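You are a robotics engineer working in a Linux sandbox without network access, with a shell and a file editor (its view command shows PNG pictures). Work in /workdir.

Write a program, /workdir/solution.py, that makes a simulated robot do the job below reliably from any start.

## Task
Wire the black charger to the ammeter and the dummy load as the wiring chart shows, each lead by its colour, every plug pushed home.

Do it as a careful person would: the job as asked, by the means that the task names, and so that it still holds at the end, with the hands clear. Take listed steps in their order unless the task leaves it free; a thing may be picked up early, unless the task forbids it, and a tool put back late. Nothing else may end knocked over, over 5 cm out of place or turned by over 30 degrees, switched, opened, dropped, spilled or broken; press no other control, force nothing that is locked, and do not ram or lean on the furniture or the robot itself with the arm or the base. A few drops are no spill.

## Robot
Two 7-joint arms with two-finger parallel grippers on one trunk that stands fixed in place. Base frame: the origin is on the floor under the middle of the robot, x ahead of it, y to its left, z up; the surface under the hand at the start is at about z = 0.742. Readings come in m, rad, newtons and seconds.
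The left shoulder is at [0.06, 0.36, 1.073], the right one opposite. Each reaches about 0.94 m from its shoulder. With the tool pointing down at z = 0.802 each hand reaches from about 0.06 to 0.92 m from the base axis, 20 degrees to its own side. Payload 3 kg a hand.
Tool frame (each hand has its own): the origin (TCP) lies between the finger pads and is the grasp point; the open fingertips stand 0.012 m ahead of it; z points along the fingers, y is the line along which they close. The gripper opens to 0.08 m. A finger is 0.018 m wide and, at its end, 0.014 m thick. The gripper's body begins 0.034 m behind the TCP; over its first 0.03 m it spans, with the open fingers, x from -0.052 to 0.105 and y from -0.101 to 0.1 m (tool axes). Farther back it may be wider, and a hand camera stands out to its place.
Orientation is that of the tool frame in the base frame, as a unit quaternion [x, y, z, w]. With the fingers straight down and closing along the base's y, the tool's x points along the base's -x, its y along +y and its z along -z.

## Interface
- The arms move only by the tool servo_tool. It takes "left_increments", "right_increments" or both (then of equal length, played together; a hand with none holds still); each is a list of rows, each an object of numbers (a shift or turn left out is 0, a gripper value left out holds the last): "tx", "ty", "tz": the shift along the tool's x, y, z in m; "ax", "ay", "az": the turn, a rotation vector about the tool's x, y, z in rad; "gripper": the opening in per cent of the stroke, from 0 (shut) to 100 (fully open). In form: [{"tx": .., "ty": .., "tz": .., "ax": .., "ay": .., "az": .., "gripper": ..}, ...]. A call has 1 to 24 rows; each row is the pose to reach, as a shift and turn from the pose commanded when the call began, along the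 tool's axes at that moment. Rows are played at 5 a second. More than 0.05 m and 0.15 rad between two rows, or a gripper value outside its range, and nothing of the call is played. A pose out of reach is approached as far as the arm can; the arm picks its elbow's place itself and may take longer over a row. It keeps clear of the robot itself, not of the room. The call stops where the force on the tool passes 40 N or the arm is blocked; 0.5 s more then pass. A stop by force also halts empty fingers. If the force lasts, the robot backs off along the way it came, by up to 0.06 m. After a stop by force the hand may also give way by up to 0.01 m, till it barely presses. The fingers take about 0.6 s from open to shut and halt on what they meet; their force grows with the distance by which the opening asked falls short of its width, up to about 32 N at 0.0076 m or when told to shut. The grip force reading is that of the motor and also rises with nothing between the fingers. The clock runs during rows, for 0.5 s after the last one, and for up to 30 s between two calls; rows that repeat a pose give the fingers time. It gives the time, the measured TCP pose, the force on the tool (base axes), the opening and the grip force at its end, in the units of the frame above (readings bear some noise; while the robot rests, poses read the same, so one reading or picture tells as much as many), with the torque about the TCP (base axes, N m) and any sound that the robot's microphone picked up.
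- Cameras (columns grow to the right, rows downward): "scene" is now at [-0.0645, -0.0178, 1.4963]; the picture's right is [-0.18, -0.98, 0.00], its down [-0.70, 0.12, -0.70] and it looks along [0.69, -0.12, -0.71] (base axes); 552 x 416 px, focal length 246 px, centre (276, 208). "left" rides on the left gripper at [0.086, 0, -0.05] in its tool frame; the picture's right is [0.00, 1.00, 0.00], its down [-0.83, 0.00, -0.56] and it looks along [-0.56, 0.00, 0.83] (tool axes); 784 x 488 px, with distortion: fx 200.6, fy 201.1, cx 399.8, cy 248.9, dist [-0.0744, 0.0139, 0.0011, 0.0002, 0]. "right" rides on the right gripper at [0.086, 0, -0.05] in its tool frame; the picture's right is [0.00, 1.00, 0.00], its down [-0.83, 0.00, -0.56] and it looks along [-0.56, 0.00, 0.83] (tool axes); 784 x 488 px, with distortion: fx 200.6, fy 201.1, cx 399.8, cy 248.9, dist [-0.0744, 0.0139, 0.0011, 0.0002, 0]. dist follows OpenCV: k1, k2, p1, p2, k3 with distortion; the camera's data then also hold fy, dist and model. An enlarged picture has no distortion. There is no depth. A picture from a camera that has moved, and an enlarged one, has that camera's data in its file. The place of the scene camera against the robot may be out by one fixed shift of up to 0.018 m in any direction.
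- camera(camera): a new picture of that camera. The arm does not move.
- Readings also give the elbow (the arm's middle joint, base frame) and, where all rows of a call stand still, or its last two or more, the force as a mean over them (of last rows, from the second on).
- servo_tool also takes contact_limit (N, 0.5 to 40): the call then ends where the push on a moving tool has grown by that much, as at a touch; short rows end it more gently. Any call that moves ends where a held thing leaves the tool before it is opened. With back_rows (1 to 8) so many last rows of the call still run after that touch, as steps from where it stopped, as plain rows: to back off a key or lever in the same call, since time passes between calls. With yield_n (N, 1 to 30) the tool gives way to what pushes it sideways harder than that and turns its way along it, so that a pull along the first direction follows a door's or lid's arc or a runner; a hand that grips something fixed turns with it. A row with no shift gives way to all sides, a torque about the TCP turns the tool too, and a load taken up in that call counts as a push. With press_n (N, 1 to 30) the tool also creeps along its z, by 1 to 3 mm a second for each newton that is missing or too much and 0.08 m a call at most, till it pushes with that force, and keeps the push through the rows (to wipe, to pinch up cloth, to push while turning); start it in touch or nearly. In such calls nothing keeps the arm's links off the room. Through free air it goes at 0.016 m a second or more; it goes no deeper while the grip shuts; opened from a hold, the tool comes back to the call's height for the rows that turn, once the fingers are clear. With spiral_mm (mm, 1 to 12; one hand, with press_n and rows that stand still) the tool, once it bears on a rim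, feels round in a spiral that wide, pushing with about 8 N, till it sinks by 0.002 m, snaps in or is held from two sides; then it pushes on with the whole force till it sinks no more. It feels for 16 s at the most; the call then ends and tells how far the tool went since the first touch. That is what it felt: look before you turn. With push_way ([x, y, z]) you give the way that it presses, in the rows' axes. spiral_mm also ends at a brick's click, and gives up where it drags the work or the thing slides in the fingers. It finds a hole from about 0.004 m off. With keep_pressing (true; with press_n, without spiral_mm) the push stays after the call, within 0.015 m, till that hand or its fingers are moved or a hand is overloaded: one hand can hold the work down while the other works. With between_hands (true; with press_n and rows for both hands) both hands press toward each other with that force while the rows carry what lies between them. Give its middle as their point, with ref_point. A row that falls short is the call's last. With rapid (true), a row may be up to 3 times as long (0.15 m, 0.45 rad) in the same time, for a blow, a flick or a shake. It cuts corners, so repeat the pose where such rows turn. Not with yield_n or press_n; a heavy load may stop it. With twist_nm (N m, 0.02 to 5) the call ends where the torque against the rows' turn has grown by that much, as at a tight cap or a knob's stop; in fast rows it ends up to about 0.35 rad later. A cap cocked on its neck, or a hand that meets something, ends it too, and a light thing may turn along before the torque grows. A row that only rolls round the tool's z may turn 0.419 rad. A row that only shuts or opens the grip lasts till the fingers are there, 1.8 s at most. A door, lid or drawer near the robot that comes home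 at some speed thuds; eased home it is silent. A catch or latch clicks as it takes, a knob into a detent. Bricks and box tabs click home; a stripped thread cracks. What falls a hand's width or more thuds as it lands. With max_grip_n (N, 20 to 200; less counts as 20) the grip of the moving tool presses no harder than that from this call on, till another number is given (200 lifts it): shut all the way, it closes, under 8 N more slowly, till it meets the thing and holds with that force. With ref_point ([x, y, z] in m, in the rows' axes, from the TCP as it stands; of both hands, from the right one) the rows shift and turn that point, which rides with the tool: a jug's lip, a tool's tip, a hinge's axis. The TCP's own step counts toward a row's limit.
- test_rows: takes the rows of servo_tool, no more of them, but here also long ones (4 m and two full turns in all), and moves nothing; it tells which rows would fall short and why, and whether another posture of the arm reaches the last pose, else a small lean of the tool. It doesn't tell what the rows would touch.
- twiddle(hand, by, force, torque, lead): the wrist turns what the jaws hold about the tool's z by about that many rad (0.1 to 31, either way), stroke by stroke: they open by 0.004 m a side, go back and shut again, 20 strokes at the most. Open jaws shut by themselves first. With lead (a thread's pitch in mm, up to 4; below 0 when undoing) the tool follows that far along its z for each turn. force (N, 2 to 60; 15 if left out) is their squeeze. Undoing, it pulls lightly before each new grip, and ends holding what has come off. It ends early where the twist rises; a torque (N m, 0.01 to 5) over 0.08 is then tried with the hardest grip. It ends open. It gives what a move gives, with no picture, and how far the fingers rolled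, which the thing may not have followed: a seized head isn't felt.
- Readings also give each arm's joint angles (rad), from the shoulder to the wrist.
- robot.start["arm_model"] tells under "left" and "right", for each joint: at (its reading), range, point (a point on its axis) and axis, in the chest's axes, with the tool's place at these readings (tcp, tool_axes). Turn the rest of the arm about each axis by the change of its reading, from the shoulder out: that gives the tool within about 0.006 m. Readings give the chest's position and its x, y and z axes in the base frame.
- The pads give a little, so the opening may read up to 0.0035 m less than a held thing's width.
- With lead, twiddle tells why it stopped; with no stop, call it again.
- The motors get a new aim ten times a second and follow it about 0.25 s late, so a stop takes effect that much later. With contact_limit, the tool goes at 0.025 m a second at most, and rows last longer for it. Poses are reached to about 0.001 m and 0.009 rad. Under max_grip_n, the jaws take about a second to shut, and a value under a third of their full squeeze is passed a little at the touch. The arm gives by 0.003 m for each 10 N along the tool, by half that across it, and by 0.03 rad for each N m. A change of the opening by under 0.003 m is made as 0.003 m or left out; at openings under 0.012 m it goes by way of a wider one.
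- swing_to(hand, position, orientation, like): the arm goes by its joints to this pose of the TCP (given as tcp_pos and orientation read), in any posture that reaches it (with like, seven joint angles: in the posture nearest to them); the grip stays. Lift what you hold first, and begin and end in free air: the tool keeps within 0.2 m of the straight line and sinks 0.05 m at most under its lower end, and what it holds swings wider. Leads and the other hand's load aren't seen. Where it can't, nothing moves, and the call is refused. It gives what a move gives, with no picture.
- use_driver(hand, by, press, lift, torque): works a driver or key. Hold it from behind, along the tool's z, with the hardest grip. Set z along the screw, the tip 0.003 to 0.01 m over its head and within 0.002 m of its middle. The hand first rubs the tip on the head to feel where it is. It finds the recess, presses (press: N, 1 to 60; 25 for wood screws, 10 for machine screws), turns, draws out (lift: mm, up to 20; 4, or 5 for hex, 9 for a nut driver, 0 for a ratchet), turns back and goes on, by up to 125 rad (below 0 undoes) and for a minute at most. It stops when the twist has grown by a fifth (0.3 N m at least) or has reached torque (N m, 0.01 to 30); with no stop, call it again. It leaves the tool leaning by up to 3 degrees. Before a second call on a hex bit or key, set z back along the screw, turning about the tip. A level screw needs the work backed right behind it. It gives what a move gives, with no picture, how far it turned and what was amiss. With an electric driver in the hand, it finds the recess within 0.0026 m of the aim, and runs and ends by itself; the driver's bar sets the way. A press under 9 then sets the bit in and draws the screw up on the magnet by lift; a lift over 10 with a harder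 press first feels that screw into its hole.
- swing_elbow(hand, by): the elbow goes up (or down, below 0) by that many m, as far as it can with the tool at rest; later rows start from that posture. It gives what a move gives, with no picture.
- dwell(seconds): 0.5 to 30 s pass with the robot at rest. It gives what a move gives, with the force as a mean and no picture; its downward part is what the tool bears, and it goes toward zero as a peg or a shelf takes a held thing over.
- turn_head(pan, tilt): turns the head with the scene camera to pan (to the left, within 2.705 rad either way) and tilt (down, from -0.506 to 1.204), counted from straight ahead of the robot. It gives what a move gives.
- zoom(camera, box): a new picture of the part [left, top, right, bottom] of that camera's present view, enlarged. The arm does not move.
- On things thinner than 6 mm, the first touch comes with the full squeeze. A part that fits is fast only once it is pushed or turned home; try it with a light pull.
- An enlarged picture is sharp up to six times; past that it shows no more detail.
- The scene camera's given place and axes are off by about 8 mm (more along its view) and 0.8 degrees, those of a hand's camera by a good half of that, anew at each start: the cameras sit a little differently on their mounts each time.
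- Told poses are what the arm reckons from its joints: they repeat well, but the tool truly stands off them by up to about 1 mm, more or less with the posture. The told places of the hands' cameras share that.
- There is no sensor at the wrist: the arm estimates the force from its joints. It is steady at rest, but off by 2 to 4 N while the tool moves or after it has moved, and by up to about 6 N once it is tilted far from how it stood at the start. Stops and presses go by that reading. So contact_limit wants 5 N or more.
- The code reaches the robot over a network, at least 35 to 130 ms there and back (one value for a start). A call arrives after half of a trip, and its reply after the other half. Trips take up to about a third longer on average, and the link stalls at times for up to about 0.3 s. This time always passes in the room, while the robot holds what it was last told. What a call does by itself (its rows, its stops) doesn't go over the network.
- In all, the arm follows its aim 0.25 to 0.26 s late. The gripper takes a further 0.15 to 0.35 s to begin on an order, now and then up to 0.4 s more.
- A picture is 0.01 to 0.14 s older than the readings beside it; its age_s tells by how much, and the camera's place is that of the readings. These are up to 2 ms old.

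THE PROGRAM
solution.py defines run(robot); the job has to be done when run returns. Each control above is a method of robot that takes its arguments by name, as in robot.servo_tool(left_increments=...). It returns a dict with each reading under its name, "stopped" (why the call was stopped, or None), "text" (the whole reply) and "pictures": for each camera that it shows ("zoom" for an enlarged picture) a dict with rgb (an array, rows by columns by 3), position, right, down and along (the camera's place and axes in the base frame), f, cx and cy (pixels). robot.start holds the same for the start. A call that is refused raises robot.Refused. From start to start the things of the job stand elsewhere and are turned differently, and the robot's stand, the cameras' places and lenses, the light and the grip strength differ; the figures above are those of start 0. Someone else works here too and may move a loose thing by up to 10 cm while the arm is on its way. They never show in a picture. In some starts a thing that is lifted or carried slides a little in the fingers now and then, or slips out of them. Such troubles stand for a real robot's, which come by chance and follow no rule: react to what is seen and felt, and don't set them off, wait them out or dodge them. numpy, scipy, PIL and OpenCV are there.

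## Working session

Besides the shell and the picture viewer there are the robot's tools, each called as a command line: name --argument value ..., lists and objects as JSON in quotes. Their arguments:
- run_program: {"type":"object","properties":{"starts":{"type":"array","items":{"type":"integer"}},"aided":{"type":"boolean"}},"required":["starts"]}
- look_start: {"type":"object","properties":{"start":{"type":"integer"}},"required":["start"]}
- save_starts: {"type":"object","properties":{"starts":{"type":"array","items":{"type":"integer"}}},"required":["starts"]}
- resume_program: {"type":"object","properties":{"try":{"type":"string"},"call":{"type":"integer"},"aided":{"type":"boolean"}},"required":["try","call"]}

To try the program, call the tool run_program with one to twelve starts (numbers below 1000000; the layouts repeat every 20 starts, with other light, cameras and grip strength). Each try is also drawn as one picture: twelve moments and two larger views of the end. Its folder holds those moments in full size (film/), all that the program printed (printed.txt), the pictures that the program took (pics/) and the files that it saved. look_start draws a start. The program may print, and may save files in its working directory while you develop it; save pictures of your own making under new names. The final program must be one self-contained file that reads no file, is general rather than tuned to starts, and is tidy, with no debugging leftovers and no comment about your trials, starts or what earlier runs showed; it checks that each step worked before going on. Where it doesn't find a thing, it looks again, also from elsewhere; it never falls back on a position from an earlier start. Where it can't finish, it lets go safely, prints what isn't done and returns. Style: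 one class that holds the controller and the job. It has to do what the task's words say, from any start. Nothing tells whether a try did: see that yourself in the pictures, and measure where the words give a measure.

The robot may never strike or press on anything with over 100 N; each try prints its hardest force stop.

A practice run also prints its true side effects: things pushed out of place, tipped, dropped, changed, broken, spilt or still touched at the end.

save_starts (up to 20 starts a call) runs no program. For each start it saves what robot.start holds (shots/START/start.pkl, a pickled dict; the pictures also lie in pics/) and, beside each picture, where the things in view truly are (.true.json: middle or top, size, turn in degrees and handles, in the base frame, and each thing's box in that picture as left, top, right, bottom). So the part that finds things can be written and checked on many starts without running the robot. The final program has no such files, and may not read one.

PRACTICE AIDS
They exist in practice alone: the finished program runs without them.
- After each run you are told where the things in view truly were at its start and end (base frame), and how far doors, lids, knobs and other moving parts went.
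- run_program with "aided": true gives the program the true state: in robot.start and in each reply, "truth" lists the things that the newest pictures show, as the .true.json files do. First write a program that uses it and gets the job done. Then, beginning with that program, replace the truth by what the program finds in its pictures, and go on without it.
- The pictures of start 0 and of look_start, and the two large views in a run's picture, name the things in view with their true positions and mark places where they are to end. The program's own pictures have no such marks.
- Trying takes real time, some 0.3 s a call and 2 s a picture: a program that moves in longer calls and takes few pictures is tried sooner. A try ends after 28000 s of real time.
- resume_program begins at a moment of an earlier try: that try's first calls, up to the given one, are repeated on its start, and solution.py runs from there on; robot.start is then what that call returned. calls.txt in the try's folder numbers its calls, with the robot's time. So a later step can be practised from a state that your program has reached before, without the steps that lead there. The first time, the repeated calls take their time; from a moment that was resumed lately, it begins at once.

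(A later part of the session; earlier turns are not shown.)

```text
truly, at the end (base frame, m): red test lead middle [0.555, 0.036, 0.76]; red banana plug middle [0.662, 0.152, 0.784], turned 153.0 degrees; red banana plug middle [0.693, 0.049, 0.784], turned -93.0 degrees; black test lead middle [0.597, -0.012, 0.766]; black banana plug middle [0.693, -0.194, 0.784], turned 172.0 degrees; black banana plug middle [0.651, 0.194, 0.784], turned 110.0 degrees; yellow test lead middle [0.55, -0.05, 0.757]; yellow banana plug middle [0.692, -0.106, 0.784], turned -155.0 degrees; yellow banana plug middle [0.693, 0.001, 0.783], turned 73.0 degrees; green test lead middle [0.577, 0.038, 0.769]; green banana plug middle [0.641, 0.237, 0.784], turned -62.0 degrees; green banana plug middle [0.693, -0.15, 0.784], turned 137.0 degrees; brown return box inner wall middle [0.463, -0.5, 0.741], turned to 0.0 degrees (shut 90.0, open 0.0); brown return box wall top middle [0.485, -0.5, 0.741], turned to -0.0 degrees (shut 90.0, open 0.0); brown return box front wall middle [0.508, -0.5, 0.741], turned to -0.0 degrees (shut 90.0, open 0.0); blue bus bar middle [0.529, 0.505, 0.755], turned 93.0 degrees
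truly, parts that move: brown return box left front ear turns from 90 (shut) to 0 (open) degrees: -0 at the start, -0 to -0 on the way, -0 at the end; brown return box left side turns from 90 (shut) to 0 (open) degrees: 0 at the start, 0 to 0 on the way, 0 at the end; brown return box left back ear turns from 90 (shut) to 0 (open) degrees: 0 at the start, 0 to 0 on the way, 0 at the end; brown return box inner wall turns from 90 (shut) to 0 (open) degrees: 0 at the start, 0 to 0 on the way, 0 at the end; brown return box wall top turns from 90 (shut) to 0 (open) degrees: -0 at the start, -0 to -0 on the way, -0 at the end; brown return box front wall turns from 90 (shut) to 0 (open) degrees: -0 at the start, -0 to -0 on the way, -0 at the end; brown return box right front ear turns from 90 (shut) to 0 (open) degrees: -0 at the start, -0 to -0 on the way, -0 at the end; brown return box left lid wing turns from 90 (shut) to 0 (open) degrees: 0 at the start, 0 to 0 on the way, 0 at the end
Trying again: other leads lie over the yellow plug
Trying again: other leads lie over the yellow plug

start 118: the program ran to its end; ended at 2643 s after 1035 calls; force stops 1, the hardest at 40 N; side effects: none; picture: runs/052_start118/film.png
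truly, at the start (base frame, m): red test lead middle [0.264, -0.323, 0.742]; red banana plug middle [0.283, -0.174, 0.748], turned 179.0 degrees; red banana plug middle [0.327, -0.187, 0.748], turned -174.0 degrees; black test lead middle [0.453, -0.337, 0.744]; black banana plug middle [0.41, -0.193, 0.748], turned -80.0 degrees; black banana plug middle [0.456, -0.186, 0.748], turned -75.0 degrees; yellow test lead middle [0.466, 0.186, 0.744]; yellow banana plug middle [0.435, 0.063, 0.748], turned -128.0 degrees; yellow banana plug middle [0.472, 0.036, 0.748], turned -122.0 degrees; green test lead middle [0.324, 0.124, 0.744]; green banana plug middle [0.325, -0.026, 0.748], turned -80.0 degrees; green banana plug middle [0.371, -0.019, 0.748], turned -81.0 degrees; tested charger middle [0.713, 0.149, 0.786], turned -92.0 degrees; brown return box left back ear middle [0.493, -0.449, 0.741], turned to 0.0 degrees (shut 90.0, open 0.0); brown return box left side middle [0.426, -0.449, 0.741], turned to -0.0 degrees (shut 90.0, open 0.0); brown return box left front ear middle [0.357, -0.449, 0.741], turned to 0.0 degrees (shut 90.0, open 0.0)
truly, at the end (base frame, m): red test lead middle [0.37, 0.017, 0.753]; red banana plug middle [0.543, -0.001, 0.783], turned -105.0 degrees; red banana plug middle [0.393, 0.089, 0.749], turned -32.0 degrees; black test lead middle [0.411, -0.054, 0.766]; black banana plug middle [0.392, 0.153, 0.748], turned 115.0 degrees; black banana plug middle [0.543, -0.244, 0.784], turned -106.0 degrees; yellow test lead middle [0.425, -0.06, 0.755]; yellow banana plug middle [0.543, -0.049, 0.784], turned 68.0 degrees; yellow banana plug middle [0.543, -0.156, 0.784], turned 83.0 degrees; green test lead middle [0.431, -0.004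, 0.757]; green banana plug middle [0.543, -0.2, 0.783], turned -3.0 degrees; green banana plug middle [0.445, 0.173, 0.748], turned 88.0 degrees; blue bus bar middle [0.379, 0.455, 0.755], turned 93.0 degrees; brown return box front wall middle [0.358, -0.55, 0.741], turned to -0.0 degrees (shut 90.0, open 0.0); brown return box wall top middle [0.335, -0.55, 0.741], turned to 0.0 degrees (shut 90.0, open 0.0); brown return box inner wall middle [0.313, -0.55, 0.741], turned to 0.0 degrees (shut 90.0, open 0.0)
truly, parts that move: brown return box left back ear turns from 90 (shut) to 0 (open) degrees: 0 at the start, 0 to 0 on the way, 0 at the end; brown return box left side turns from 90 (shut) to 0 (open) degrees: -0 at the start, -0 to -0 on the way, -0 at the end; brown return box left front ear turns from 90 (shut) to 0 (open) degrees: 0 at the start, 0 to 0 on the way, -0 at the end; brown return box front wall turns from 90 (shut) to 0 (open) degrees: -0 at the start, -0 to -0 on the way, -0 at the end; brown return box wall top turns from 90 (shut) to 0 (open) degrees: -0 at the start, -0 to -0 on the way, 0 at the end; brown return box inner wall turns from 90 (shut) to 0 (open) degrees: -0 at the start, -0 to -0 on the way, 0 at the end; brown return box left lid wing turns from 90 (shut) to 0 (open) degrees: 0 at the start, 0 to 0 on the way, 0 at the end
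Trying again: the charger has been moved
Trying again: the charger has been moved
Trying again: the black plug didn't go into the charger
Trying again: the charger has been moved
Trying again: the charger has been moved
Trying again: a cable is caught
Trying again: the charger has been moved
Trying again: the hand has no room at the red socket of the charger
Trying again: a cable is caught
Trying again: other leads lie over the green plug
Trying again: the green plug didn't go into the charger
Trying again: other leads lie over the black plug
Trying again: the green plug doesn't lie as it was seen
Trying again: the black plug didn't go into the charger
Trying again: the charger has been moved
Trying again: the charger has been moved
Trying again: the green plug doesn't lie as it was seen
Trying again: the charger has been moved
Trying again: the fingers didn't close on the green plug
Trying again: the charger has been moved
Trying again: a cable is caught
Trying again: a cable is caught
Not done: the red lead isn't plugged into the charger.
Not done: the black lead isn't plugged into the charger.
Not done: the green lead isn't plugged into the charger.

start 121: the program ran to its end; ended at 1013 s after 455 calls; force stops 0; side effects: none; picture: runs/052_start121/film.png
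truly, at the start (base frame, m): red test lead middle [0.476, -0.313, 0.744]; red banana plug middle [0.482, -0.163, 0.748], turned -92.0 degrees; red banana plug middle [0.527, -0.171, 0.748], turned -70.0 degrees; black test lead middle [0.52, -0.341, 0.745]; black banana plug middle [0.582, -0.205, 0.748], turned -39.0 degrees; black banana plug middle [0.621, -0.229, 0.748], turned -105.0 degrees; yellow test lead middle [0.579, 0.078, 0.744]; yellow banana plug middle [0.572, -0.073, 0.748], turned -83.0 degrees; yellow banana plug middle [0.618, -0.068, 0.748], turned -84.0 degrees; green test lead middle [0.42, 0.141, 0.742]; green banana plug middle [0.447, -0.007, 0.748], turned -65.0 degrees; green banana plug middle [0.491, 0.008, 0.748], turned -2.0 degrees; nut spinner middle [0.599, 0.312, 0.757], turned 0.0 degrees; brown return box left front ear middle [0.507, -0.499, 0.741], turned to -0.0 degrees (shut 90.0, open 0.0); tested charger middle [0.825, 0.115, 0.786], turned -83.0 degrees; brown return box left side middle [0.576, -0.499, 0.741], turned to 0.0 degrees (shut 90.0, open 0.0)
truly, at the end (base frame, m): red test lead middle [0.549, -0.01, 0.757]; red banana plug middle [0.693, 0.054, 0.784], turned -100.0 degrees; red banana plug middle [0.693, -0.051, 0.784], turned 95.0 degrees; black test lead middle [0.594, -0.084, 0.76]; black banana plug middle [0.687, 0.098, 0.784], turned -140.0 degrees; black banana plug middle [0.693, -0.294, 0.784], turned -134.0 degrees; yellow test lead middle [0.582, -0.096, 0.758]; yellow banana plug middle [0.693, -0.099, 0.783], turned 2.0 degrees; yellow banana plug middle [0.693, -0.206, 0.784], turned -99.0 degrees; green test lead middle [0.599, -0.057, 0.772]; green banana plug middle [0.682, 0.142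, 0.784], turned 93.0 degrees; green banana plug middle [0.693, -0.25, 0.784], turned -90.0 degrees; brown return box inner wall middle [0.463, -0.6, 0.741], turned to 0.0 degrees (shut 90.0, open 0.0); brown return box left front ear middle [0.507, -0.499, 0.741], turned to -0.0 degrees (shut 90.0, open 0.0); brown return box wall top middle [0.485, -0.6, 0.741], turned to -0.0 degrees (shut 90.0, open 0.0); brown return box front wall middle [0.508, -0.6, 0.741], turned to -0.0 degrees (shut 90.0, open 0.0)
truly, parts that move: brown return box left front ear turns from 90 (shut) to 0 (open) degrees: -0 at the start, -0 to -0 on the way, -0 at the end; brown return box left side turns from 90 (shut) to 0 (open) degrees: 0 at the start, 0 to 0 on the way, 0 at the end; brown return box left back ear turns from 90 (shut) to 0 (open) degrees: 0 at the start, 0 to 0 on the way, 0 at the end; brown return box left lid wing turns from 90 (shut) to 0 (open) degrees: 0 at the start, 0 to 0 on the way, 0 at the end; brown return box inner wall turns from 90 (shut) to 0 (open) degrees: 0 at the start, 0 to 0 on the way, 0 at the end; brown return box wall top turns from 90 (shut) to 0 (open) degrees: -0 at the start, -0 to -0 on the way, -0 at the end; brown return box front wall turns from 90 (shut) to 0 (open) degrees: -0 at the start, -0 to -0 on the way, -0 at the end
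Trying again: the nut spinner is out of reach
Trying again: the fingers didn't close on the yellow plug
Trying again: other leads lie over the yellow plug
Trying again: a cable is caught

start 122: the program ran to its end; ended at 1228 s after 560 calls; force stops 0; side effects: none; picture: runs/052_start122/film.png
truly, at the start (base frame, m): red test lead middle [0.483, -0.193, 0.744]; red banana plug middle [0.413, -0.06, 0.748], turned -73.0 degrees; red banana plug middle [0.456, -0.045, 0.748], turned -58.0 degrees; black test lead middle [0.545, -0.161, 0.744]; black banana plug middle [0.51, -0.014, 0.748], turned -81.0 degrees; black banana plug middle [0.556, -0.011, 0.748], turned -83.0 degrees; yellow test lead middle [0.581, 0.26, 0.744]; yellow banana plug middle [0.563, 0.11, 0.748], turned -88.0 degrees; yellow banana plug middle [0.609, 0.112, 0.748], turned -89.0 degrees; green test lead middle [0.444, 0.327, 0.744]; green banana plug middle [0.451, 0.177, 0.748], turned -79.0 degrees; green banana plug middle [0.496, 0.186, 0.748], turned -77.0 degrees; tested charger middle [0.777, 0.202, 0.786], turned -90.0 degrees; nut spinner middle [0.55, 0.412, 0.757], turned 0.0 degrees; brown return box left side middle [0.526, -0.399, 0.741], turned to 0.0 degrees (shut 90.0, open 0.0); brown return box left front ear middle [0.457, -0.4, 0.741], turned to -0.0 degrees (shut 90.0, open 0.0)
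truly, at the end (base frame, m): red test lead middle [0.533, 0.025, 0.767]; red banana plug middle [0.638, 0.158, 0.784], turned 118.0 degrees; red banana plug middle [0.643, 0.049, 0.784], turned 98.0 degrees; black test lead middle [0.555, 0.002, 0.77]; black banana plug middle [0.643, -0.194, 0.784], turned -150.0 degrees; black banana plug middle [0.638, 0.202, 0.784], turned 55.0 degrees; yellow test lead middle [0.519, -0.017, 0.76]; yellow banana plug middle [0.643, 0.001, 0.784], turned 83.0 degrees; yellow banana plug middle [0.643, -0.106, 0.784], turned -17.0 degrees; green test lead middle [0.543, 0.042, 0.763]; green banana plug middle [0.643, -0.15, 0.784], turned 85.0 degrees; green banana plug middle [0.638, 0.246, 0.784], turned 21.0 degrees; brown return box inner wall middle [0.413, -0.5, 0.741], turned to 0.0 degrees (shut 90.0, open 0.0); brown return box wall top middle [0.435, -0.5, 0.741], turned to -0.0 degrees (shut 90.0, open 0.0); brown return box front wall middle [0.458, -0.5, 0.741], turned to -0.0 degrees (shut 90.0, open 0.0); blue bus bar middle [0.48, 0.505, 0.755], turned 93.0 degrees
truly, parts that move: brown return box left side turns from 90 (shut) to 0 (open) degrees: 0 at the start, 0 to 0 on the way, 0 at the end; brown return box left front ear turns from 90 (shut) to 0 (open) degrees: -0 at the start, -0 to -0 on the way, -0 at the end; brown return box left back ear turns from 90 (shut) to 0 (open) degrees: 0 at the start, 0 to 0 on the way, 0 at the end; brown return box inner wall turns from 90 (shut) to 0 (open) degrees: 0 at the start, 0 to 0 on the way, 0 at the end; brown return box wall top turns from 90 (shut) to 0 (open) degrees: -0 at the start, -0 to -0 on the way, -0 at the end; brown return box front wall turns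 from 90 (shut) to 0 (open) degrees: -0 at the start, -0 to -0 on the way, -0 at the end; brown return box right front ear turns from 90 (shut) to 0 (open) degrees: -0 at the start, -0 to -0 on the way, -0 at the end; brown return box left lid wing turns from 90 (shut) to 0 (open) degrees: 0 at the start, 0 to 0 on the way, 0 at the end
Trying again: other leads lie over the red plug
Trying again: no black plug lies where one seemed to be
Trying again: the fingers didn't close on the black plug
Trying again: a cable is caught
Trying again: the black plug didn't go into the charger

start 125: the program ran to its end; ended at 947 s after 432 calls; force stops 0; side effects: none; picture: runs/052_start125/film.png
truly, at the start (base frame, m): red test lead middle [0.398, -0.317, 0.744]; red banana plug middle [0.353, -0.173, 0.748], turned -81.0 degrees; red banana plug middle [0.398, -0.166, 0.748], turned -90.0 degrees; black test lead middle [0.578, -0.334, 0.744]; black banana plug middle [0.519, -0.195, 0.748], turned -84.0 degrees; black banana plug middle [0.564, -0.184, 0.748], turned -74.0 degrees; yellow test lead middle [0.533, 0.195, 0.744]; yellow banana plug middle [0.482, 0.053, 0.748], turned -101.0 degrees; yellow banana plug middle [0.527, 0.044, 0.748], turned -101.0 degrees; green test lead middle [0.401, 0.116, 0.744]; green banana plug middle [0.379, -0.033, 0.748], turned -89.0 degrees; green banana plug middle [0.425, -0.032, 0.748], turned -90.0 degrees; tested charger middle [0.744, 0.149, 0.786], turned -88.0 degrees; nut spinner middle [0.5, 0.362, 0.757], turned 0.0 degrees; brown return box left side middle [0.476, -0.449, 0.741], turned to 0.0 degrees (shut 90.0, open 0.0); brown return box left back ear middle [0.543, -0.45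, 0.741], turned to 0.0 degrees (shut 90.0, open 0.0)
truly, at the end (base frame, m): red test lead middle [0.466, 0.043, 0.756]; red banana plug middle [0.593, -0.001, 0.784], turned 115.0 degrees; red banana plug middle [0.606, 0.101, 0.784], turned 92.0 degrees; black test lead middle [0.498, -0.048, 0.758]; black banana plug middle [0.605, 0.145, 0.784], turned -162.0 degrees; black banana plug middle [0.593, -0.244, 0.784], turned -120.0 degrees; yellow test lead middle [0.524, -0.017, 0.771]; yellow banana plug middle [0.593, -0.049, 0.783], turned 81.0 degrees; yellow banana plug middle [0.593, -0.156, 0.784], turned -165.0 degrees; green test lead middle [0.497, 0.0, 0.762]; green banana plug middle [0.593, -0.2, 0.784], turned 148.0 degrees; green banana plug middle [0.605, 0.189, 0.784], turned 60.0 degrees; brown return box inner wall middle [0.364, -0.55, 0.741], turned to 0.0 degrees (shut 90.0, open 0.0); brown return box wall top middle [0.386, -0.55, 0.741], turned to 0.0 degrees (shut 90.0, open 0.0); blue bus bar middle [0.43, 0.455, 0.755], turned 93.0 degrees; brown return box front wall middle [0.408, -0.55, 0.741], turned to -0.0 degrees (shut 90.0, open 0.0)
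truly, parts that move: brown return box left side turns from 90 (shut) to 0 (open) degrees: 0 at the start, 0 to 0 on the way, 0 at the end; brown return box left back ear turns from 90 (shut) to 0 (open) degrees: 0 at the start, 0 to 0 on the way, 0 at the end; brown return box inner wall turns from 90 (shut) to 0 (open) degrees: 0 at the start, 0 to 0 on the way, 0 at the end; brown return box wall top turns from 90 (shut) to 0 (open) degrees: -0 at the start, -0 to -0 on the way, 0 at the end; brown return box front wall turns from 90 (shut) to 0 (open) degrees: -0 at the start, -0 to -0 on the way, -0 at the end; brown return box left front ear turns from 90 (shut) to 0 (open) degrees: 0 at the start, 0 to 0 on the way, 0 at the end; brown return box left lid wing turns from 90 (shut) to 0 (open) degrees: -0 at the start, -0 to -0 on the way, 0 at the end
Trying again: other leads lie over the yellow plug
Trying again: other leads lie over the yellow plug
Trying again: other leads lie over the yellow plug
Trying again: other leads lie over the green plug

start 137: the program ran to its end; ended at 1191 s after 488 calls; force stops 0; side effects: none; picture: runs/052_start137/film.png
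truly, at the start (base frame, m): red test lead middle [0.583, -0.265, 0.744]; red banana plug middle [0.501, -0.139, 0.748], turned -72.0 degrees; red banana plug middle [0.543, -0.12, 0.748], turned -83.0 degrees; black test lead middle [0.682, -0.237, 0.744]; black banana plug middle [0.599, -0.117, 0.748], turned -55.0 degrees; black banana plug middle [0.637, -0.092, 0.748], turned -64.0 degrees; yellow test lead middle [0.623, 0.203, 0.744]; yellow banana plug middle [0.631, 0.064, 0.748], turned -96.0 degrees; yellow banana plug middle [0.676, 0.059, 0.748], turned -93.0 degrees; green test lead middle [0.513, 0.216, 0.744]; green banana plug middle [0.488, 0.093, 0.748], turned -127.0 degrees; green banana plug middle [0.526, 0.067, 0.748], turned -120.0 degrees; brown return box left front ear middle [0.507, -0.399, 0.741], turned to -0.0 degrees (shut 90.0, open 0.0); brown return box left side middle [0.576, -0.399, 0.741], turned to 0.0 degrees (shut 90.0, open 0.0); brown return box left back ear middle [0.643, -0.399, 0.741], turned to 0.0 degrees (shut 90.0, open 0.0); brown return box wall top middle [0.485, -0.5, 0.741], turned to -0.0 degrees (shut 90.0, open 0.0)
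truly, at the end (base frame, m): red test lead middle [0.561, 0.044, 0.758]; red banana plug middle [0.693, 0.049, 0.784], turned -94.0 degrees; red banana plug middle [0.662, 0.148, 0.784], turned 109.0 degrees; black test lead middle [0.606, -0.011, 0.76]; black banana plug middle [0.692, -0.194, 0.784], turned -112.0 degrees; black banana plug middle [0.652, 0.191, 0.784], turned 124.0 degrees; yellow test lead middle [0.548, -0.055, 0.76]; yellow banana plug middle [0.694, -0.106, 0.784], turned 93.0 degrees; yellow banana plug middle [0.693, 0.001, 0.784], turned 164.0 degrees; green test lead middle [0.604, 0.048, 0.77]; green banana plug middle [0.642, 0.234, 0.784], turned 129.0 degrees; green banana plug middle [0.694, -0.15, 0.784], turned 35.0 degrees; brown return box inner wall middle [0.463, -0.5, 0.741], turned to 0.0 degrees (shut 90.0, open 0.0); brown return box wall top middle [0.485, -0.5, 0.741], turned to -0.0 degrees (shut 90.0, open 0.0); brown return box front wall middle [0.508, -0.5, 0.741], turned to -0.0 degrees (shut 90.0, open 0.0); blue bus bar middle [0.529, 0.505, 0.755], turned 93.0 degrees
truly, parts that move: brown return box left front ear turns from 90 (shut) to 0 (open) degrees: -0 at the start, -0 to -0 on the way, -0 at the end; brown return box left side turns from 90 (shut) to 0 (open) degrees: 0 at the start, 0 to 0 on the way, 0 at the end; brown return box left back ear turns from 90 (shut) to 0 (open) degrees: 0 at the start, 0 to 0 on the way, 0 at the end; brown return box wall top turns from 90 (shut) to 0 (open) degrees: -0 at the start, -0 to -0 on the way, -0 at the end; brown return box left lid wing turns from 90 (shut) to 0 (open) degrees: 0 at the start, 0 to 0 on the way, 0 at the end; brown return box inner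 wall turns from 90 (shut) to 0 (open) degrees: 0 at the start, 0 to 0 on the way, 0 at the end; brown return box front wall turns from 90 (shut) to 0 (open) degrees: -0 at the start, -0 to -0 on the way, -0 at the end; brown return box right front ear turns from 90 (shut) to 0 (open) degrees: -0 at the start, -0 to -0 on the way, -0 at the end
Trying again: other leads lie over the yellow plug
Trying again: other leads lie over the yellow plug
Trying again: other leads lie over the green plug
```

save_starts --starts '[118]'

```text
shots/118: start.pkl, pics/000_scene.true.json, pics/000_right.true.json, pics/000_left.true.json
```

```bash
cd /workdir; ls dev dev/bak; wc -l solution.py; diff solution.py dev/bak/final_b.py && echo same; sed -n 1,200p dev/p_job.py
```

```text
dev:
bak
base.py
build.sh
cam.py
ed.py
holds.py
lay.py
log.sh
lv.py
mos.py
moved.py
ov.py
p_head.py
p_job.py
p_motion.py
p_vision.py
pk.py
plot.py
recal.py
s.sh
sheet.py
t1.py
t2.py
t3.py
t4.py
t5.py
t_b.py
t_back.py
t_blk.py
t_chg.py
t_dev.py
t_drv.py
t_edge.py
t_find.py
t_h3.py
t_h5.py
t_h6.py
t_h7.py
t_hold.py
t_hold2.py
t_hold3.py
t_hold4.py
t_lane.py
t_out.py
t_pick.py
t_plan.py
t_pop.py
t_sc.py
t_sc2.py
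t_shift.py
t_thr.py
t_trk.py
t_under.py
t_under2.py
t_vis.py
t_x.py
tail_dev.py
tail_exp.py
tail_final.py

dev/bak:
final_a.py
final_b.py
p_head.py
p_job.py
p_motion.py
p_vision.py
1845 solution.py
same
    # ------------------------------------------------------------------ survey

    def camera_pose(self, hand, at, yaw, tilt):
        """The tool's pose that puts the hand's camera at a point."""
        pose = np.array([*at, yaw, tilt, 0.0])
        return self.shifted(pose, -self.axes_of(pose) @ self.nominal_at[hand])

    def panel_line(self):
        """The x of the fixed panels and the y of the middle of the three cases."""
        return self.places["ammeter"][0], (self.places["charger"][1] + self.places["load"][1]) / 2

    def from_edge(self, point):
        """How far a point lies inside the free part of the bench, which ends at the front edge and at both sides."""
        x, y = self.panel_line()
        return min(point[0] - x + APRON, APRON_SIDE - abs(point[1] - y))

    def find_devices(self):
        for hand, x, y in (("right", 0.36, 0.0), ("right", 0.46, -0.12), ("left", 0.36, 0.16), ("left", 0.48, 0.24),
                           ("right", 0.28, 0.0)):
            self.travel(hand, self.camera_pose(hand, (x, y, TABLE + 0.30), 0, rad(15)), opening=0.08)
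            self.balance_white(self.picture(hand))
            view = self.close_up(hand, [(x + 0.3, y + dy, TABLE + SOCKET_HEIGHT) for dy in (-0.33, 0.33)], 0.03)
            for device in DEVICES:
                place = None if device in self.places else self.spot_device(view, device)
                if place is not None:
                    self.places[device] = place
            if len(self.places) == len(DEVICES):
                return
        raise Setback("not found: " + ", ".join(d for d in DEVICES if d not in self.places))

    def sight_rings(self, view, places, reach):
        """Where the free sockets of the devices at about the given places show in a picture."""
        sightings = []
        for device, place in places.items():
            yaw = place[3]
            for colour in DEVICES[device].sockets:
                near = self.socket(device, colour, place)
                ray = near - self.eye(view)[0]
                distance = np.linalg.norm(ray)
                if (device, colour) in self.seated or ray @ self.heading(yaw) < 0.45 * distance:
                    continue
                point, score = self.find_ring(view, near, yaw, reach)
                if score > 0.45:
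                    sightings.append(Rec(view=view, device=device, colour=colour, point=point, pixel=self.project(view, point),
                                         metres=distance / view.focal[0], error=0.0002 + 0.3 * distance / view.focal[0]))
        return sightings

    def adjust(self, sightings):
        """Fits the devices' places and the errors of the camera mounts to all sightings of the rings."""
        before = np.concatenate([self.mount[hand] for hand in HANDS] + [self.places[device] for device in DEVICES])
        prior = np.append(np.zeros(12), before[12:])
        spread = np.array(([0.004] * 3 + [0.01] * 3) * 2 + [0.03, 0.03, 0.002, 0.2] * 3)

        def unpack(z):
            x = prior + z * spread
            return dict(zip(HANDS, x[:12].reshape(2, 6))), dict(zip(DEVICES, x[12:].reshape(3, 4)))

        def residual(z):
            mounts, places = unpack(z)
            misses = [(self.project(s.view, self.socket(s.device, s.colour, places[s.device]), mounts[s.view.hand]) - s.pixel)
                      * s.metres / s.error for s in sightings]
            heights = [(place[2] - TABLE - SOCKET_HEIGHT) / 0.0007 for place in places.values()]
            return np.concatenate([*misses, heights, z])

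        self.mount, self.places = unpack(least_squares(residual, (before - prior) / spread, loss="soft_l1", max_nfev=25).x)

    def calibrate(self):
        """Each hand looks at the sockets from several sides, which gives their places and its camera's error."""
        sightings = []
        for hand, devices in (("right", ("ammeter", "load")), ("left", ("ammeter", "charger"))):
            x = min(self.places[device][0] for device in devices)
            y = np.mean([self.places[device][1] for device in devices])
            own = 0
            for back, aside, height, yaw, tilt in ((0.25, 0, 0.28, 0, 0), (0.14, 0.1, 0.2, -50, 0), (0.21, 0, 0.09, 0, 25),
                                                   (0.19, -0.1, 0.13, 35, 20), (0.13, 0, 0.2, 0, -15)):
                pose = self.camera_pose(hand, (x - back, y + SIDE[hand] * aside, TABLE + height), SIDE[hand] * rad(yaw), rad(tilt))
                while self.within_reach(hand, pose) is None or self.clearance(pose, 0.08) < 0.02:
                    pose = self.shifted(pose, [-0.02, SIDE[hand] * 0.015, 0.005])
                self.travel(hand, pose, opening=0.08)
                view = self.picture(hand)
                if not own:
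                    self.balance_white(view)
                seen = self.sight_rings(view, self.places, 0.014 if own < 12 else 0.008)
                own += len(seen)
                sightings += seen
                self.adjust(sightings)
            if own < 10:
                raise Setback(f"the {hand} camera saw too few sockets")

    def sight_charger(self, hand):
        """The loose charger's present place: roughly from its panel as a whole, and exactly from its free sockets."""
        place = self.places["charger"]
        view = self.close_up(hand, place[:3], 0.13)
        rough = self.spot_charger(view, place)
        if rough is not None and self.differ(rough, place):
            place = np.array([*rough[:2], place[2], rough[3]])
        seen = self.sight_rings(view, {"charger": place}, 0.008)
        spread = np.array([0.02, 0.02, 0, 0.02])

        def residual(z):
            misses = [(self.project(view, self.socket("charger", s.colour, place + z * spread)) - s.pixel) * s.metres / 0.0005
                      for s in seen]
            return np.concatenate([*misses, z])

        place = place + least_squares(residual, np.zeros(4), loss="soft_l1").x * spread
        if self.first_marks is None and seen:
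            self.first_marks = self.panel_marks(view, place)
        return place

    def differ(self, place, other):
        """Whether two places of a device lie farther apart than a picture can be wrong."""
        along, across, _ = np.abs((place - other)[:3] @ self.plug_axes(other[3]))
        return along > 0.004 or across > 0.002 or abs(place[3] - other[3]) > rad(1.5)

    def look_round(self, attempt=0):
        """Looks over the bench from above and lists the plugs that are still to be wired."""
        hand = self.watcher
        x, y = self.panel_line()
        back, aside, height = ((0.24, 0, 0.33), (0.2, 0.17, 0.29), (0.2, -0.17, 0.29), (0.3, 0, 0.29), (0.16, 0, 0.27))[attempt % 5]
        pose = self.camera_pose(hand, (x - back, y + aside + SIDE[hand] * 0.03, TABLE + height), 0, rad(-5))
        if self.within_reach(hand, pose) is None:
            hand = self.watcher = HANDS[1 - HANDS.index(hand)]
        self.park(HANDS[1 - HANDS.index(hand)])
        self.unwind(hand)
        self.travel(hand, pose, opening=0.08, step=0.048)
        self.places["charger"] = self.sight_charger(hand)
        corners = ((-0.31, -0.03), (-0.31, 0.34), (0.07, 0.4))
        halves = [self.close_up(hand, [(x + dx, y + side * dy, TABLE) for dx, dy in corners], 0.005) for side in (-1, 1)]
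        self.bench = self.whole_bench = self.top_view([self.picture(hand), *halves], (x - 0.1, y), (0.26, 0.5))
        for socket in sorted(self.seated, reverse=True):
            if self.came_out(*socket):
                self.seated.remove(socket)
        self.loose = [plug for colour in CHART if self.free_sockets(colour) for plug in self.likely_plugs(colour)]

    def came_out(self, device, colour):
        """Whether a socket that had its plug shows empty again. Black doesn't show against the charger's case,
        so there it counts whether more black plugs lie about than there should be."""
        if (device, colour) == ("charger", "black"):
            return sum(plug.doubt < 0.25 for plug in self.find_plugs(colour)) > len(self.free_sockets(colour))
        plug = self.seated_plug(device, colour)
        view = self.best_view(plug.at)
        return self.body_shows(view, plug) < 0.3 and self.find_ring(view, plug.at, plug.yaw, 0.005)[1] > 0.64

    def likely_plugs(self, colour):
        """The loose plugs of a lead: what shows now, and what was seen before and may be half hidden now."""
        found = self.find_plugs(colour)
        for plug in found:
            if plug.doubt > 0.25:
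                plug.doubt += 0.2 * sum(c == colour and np.linalg.norm(at - self.middle(plug)) < 0.012 for c, at in self.mirages)
        for old in [plug for plug in self.loose if plug.colour == colour]:
            same = [plug for plug in found if np.linalg.norm(self.middle(plug) - self.middle(old)) < 0.008]
            shows = self.body_shows(self.best_view(old.at), old)
            if not same and shows > 0.5:
                old.doubt, old.sure = max(old.doubt, 0.4), False
                found.append(old)
            elif same and old.sure and same[0].doubt > 0.25 and shows > 0.55:
                found = [old if plug is same[0] else plug for plug in found]
        return sorted((plug for plug in found if plug.doubt < 0.6), key=lambda p: p.doubt)[:len(self.free_sockets(colour))]

    def heaps(self, colour):
        """Stand-ins for plugs that can't be made out: the spots of the free bench where their colour lies thickest."""
        thickness = cv2.blur(self.bench.cover[colour], (15, 15))
        rows, cols = np.nonzero((thickness > 0.25) & (thickness >= cv2.dilate(thickness, np.ones((61, 61)))))
        spots = [self.bench.corner + [rows[k] / 1000, cols[k] / 1000, 0] for k in np.argsort(-thickness[rows, cols])]
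        known = [self.middle(plug) for plug in self.loose if plug.doubt < 0.25]
        return [Rec(colour=colour, at=at + [BODY / 2, 0, 0], yaw=0.0, doubt=1.0) for at in spots
                if self.from_edge(at) > 0.01 and self.nearest_case(at)[0] > 0.005
                and all(np.linalg.norm(at - other) > 0.025 for other in known)][:3]

    # ------------------------------------------------------------------ planning

    def grip_pose(self, plug, tilt, reverse=False):
        """The pose that grips a lying plug."""
        height = 0.012 * np.cos(tilt) + 0.009 * abs(np.sin(tilt)) + GRIP_LIFT
        back = BODY / 2 + (GRIP_BACK - BODY / 2) * tilt / rad(28) * (-1 if reverse else 1)
        at = plug.at - back * self.heading(plug.yaw)
        return np.array([at[0], at[1], TABLE + height, plug.yaw + np.pi * reverse, tilt, 0.0])

    def hold_of(self, plug, pose):
        """How a plug lies in the hand: how far its shoulder is ahead of and above the tool's middle when
        the plug is level, and the tilt that the tool then has."""
        offset = plug.at - pose[:3]
        return np.array([offset @ self.heading(pose[3]), offset[2], pose[4]])

    @staticmethod
    def holding_pose(hold, at, yaw, roll=0.0):
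        """The tool's pose that brings a held plug's shoulder level to a point."""
        offset = Rotation.from_euler("ZX", [yaw, roll]).apply([hold[0], 0, hold[1]])
        return np.array([*(at - offset), yaw, hold[2], roll])

    def seat_pose(self, hand, hold, socket, seated):
        """The pose at which a held plug is home, rolled as far as the neighbours require, and the hand's room there."""
        seats = [(None, -1.0)]
        for roll in rad(sorted(range(-39, 40, 3), key=abs)):
            pose = self.within_reach(hand, self.holding_pose(hold, self.socket(*socket), self.places[socket[0]][3], roll))
            if pose is not None and seats[-1][1] < 0.005:
                seats.append((pose, min(self.clearance(pose, 0.021, seated=seated - {socket}), 0.005)))
        return max(seats, key=lambda seat: seat[1] if seat[0] is None else seat[1] - 0.001 * abs(seat[0][5]))

    def finger_strips(self, pose, near, far):
```

```bash
cd /workdir; cat dev/p_head.py; cat runs/052_start118/printed.txt | head -60; ls runs/052_start118/pics | head -60
```

```text
"""Wires the charger to the ammeter and the dummy load with four banana leads."""
from contextlib import contextmanager, suppress
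from functools import lru_cache, partial
from itertools import product
from types import SimpleNamespace as Rec

import cv2
import numpy as np
from scipy.optimize import least_squares
from scipy.spatial.transform import Rotation

rad = np.radians
UP = np.array([0.0, 0.0, 1.0])

TABLE = 0.742
SOCKET_HEIGHT = 0.042
APRON, APRON_SIDE = 0.30, 0.35  # the free bench reaches this far in front of the panels, and to either side

# The wiring chart: every lead joins the two sockets of its own colour.
CHART = {
    "red": ("charger", "ammeter"),
    "yellow": ("ammeter", "load"),
    "black": ("charger", "load"),
    "green": ("charger", "load"),
}
# Width, depth and height of each case, and how far left of its middle the sockets sit.
DEVICES = {
    "charger": Rec(size=(0.150, 0.255, 0.089), sockets={"green": 0.044, "black": 0.0, "red": -0.044}),
    "ammeter": Rec(size=(0.106, 0.110, 0.112), sockets={"red": 0.024, "yellow": -0.024}),
    "load": Rec(size=(0.150, 0.130, 0.092), sockets={"yellow": 0.044, "green": 0.0, "black": -0.044}),
}
RING_RADIUS = 0.0075
MARK_CELL = 0.0006
HANDLE_LENGTH, HANDLE_RADIUS = 0.095, 0.016  # of the nut spinner that lies beside the work
# How a thin cable shifts the red, green and blue of the bench behind it.
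CABLE_TINT = {"red": (0.6, -0.6, -0.5), "yellow": (0.5, 0.3, -0.9), "green": (-0.9, 0.7, -0.3), "black": (-0.4, -0.4, -0.4)}

# A plug is measured from its shoulder, the face that meets the panel.
PIN, BODY, TAIL = 0.016, 0.030, 0.009
PLUG_HALF, CHAMFER = 0.0065, 0.0024
FLAT = PLUG_HALF - CHAMFER
CABLE_LENGTH = 0.53

HANDS = ("left", "right")
SIDE = {"left": 1, "right": -1}
SHOULDER = np.array([0.06, 0.36, 1.073])
FINGERS_DOWN = np.diag([-1.0, 1.0, -1.0])
ON_EDGES = 0.0138     # with a wider opening the fingers hold a plug by its edges
GRIP_BACK = 0.022     # the tool's middle grips this far behind a plug's shoulder
GRIP_LIFT = 0.0045    # the fingertips stay this high, above any cable that lies beside the plug
GRIP_OPEN = 0.027     # opening with which the fingers go round a plug
PINCH_OPEN = 0.018    # and round a cable
LEAD_REACH = 0.40     # a plug is never laid farther than this from its seated twin
OPEN_GROUND = 0.12    # this far from the cases a plug can be gripped however it is turned
SNAP_JUMP = 0.0025    # a plug that snaps fully home jumps ahead by at least this much
GIVE = 0.0003         # metres that the arm gives for a newton

Setback = RuntimeError  # a step didn't work; the job looks afresh and plans again


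Trying again: the charger has been moved
Trying again: the charger has been moved
Trying again: the black plug didn't go into the charger
Trying again: the charger has been moved
Trying again: the charger has been moved
Trying again: a cable is caught
Trying again: the charger has been moved
Trying again: the hand has no room at the red socket of the charger
Trying again: a cable is caught
Trying again: other leads lie over the green plug
Trying again: the green plug didn't go into the charger
Trying again: other leads lie over the black plug
Trying again: the green plug doesn't lie as it was seen
Trying again: the black plug didn't go into the charger
Trying again: the charger has been moved
Trying again: the charger has been moved
Trying again: the green plug doesn't lie as it was seen
Trying again: the charger has been moved
Trying again: the fingers didn't close on the green plug
Trying again: the charger has been moved
Trying again: a cable is caught
Trying again: a cable is caught
Not done: the red lead isn't plugged into the charger.
Not done: the black lead isn't plugged into the charger.
Not done: the green lead isn't plugged into the charger.
000_left.json
000_left.png
000_right.json
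000_right.png
000_scene.json
000_scene.png
004_right.json
004_right.png
005_zoom.json
005_zoom.png
007_right.json
007_right.png
010_right.json
010_right.png
012_right.json
012_right.png
015_right.json
015_right.png
017_right.json
017_right.png
021_left.json
021_left.png
024_left.json
024_left.png
026_left.json
026_left.png
029_left.json
029_left.png
031_left.json
031_left.png
034_zoom.json
034_zoom.png
035_zoom.json
035_zoom.png
036_zoom.json
036_zoom.png
037_left.json
037_left.png
044_zoom.json
044_zoom.png
064_zoom.json
064_zoom.png
065_zoom.json
065_zoom.png
066_zoom.json
066_zoom.png
067_left.json
067_left.png
083_zoom.json
083_zoom.png
084_zoom.json
084_zoom.png
085_zoom.json
085_zoom.png
086_right.json
086_right.png
1007_zoom.json
1007_zoom.png
1008_zoom.json
1008_zoom.png
```

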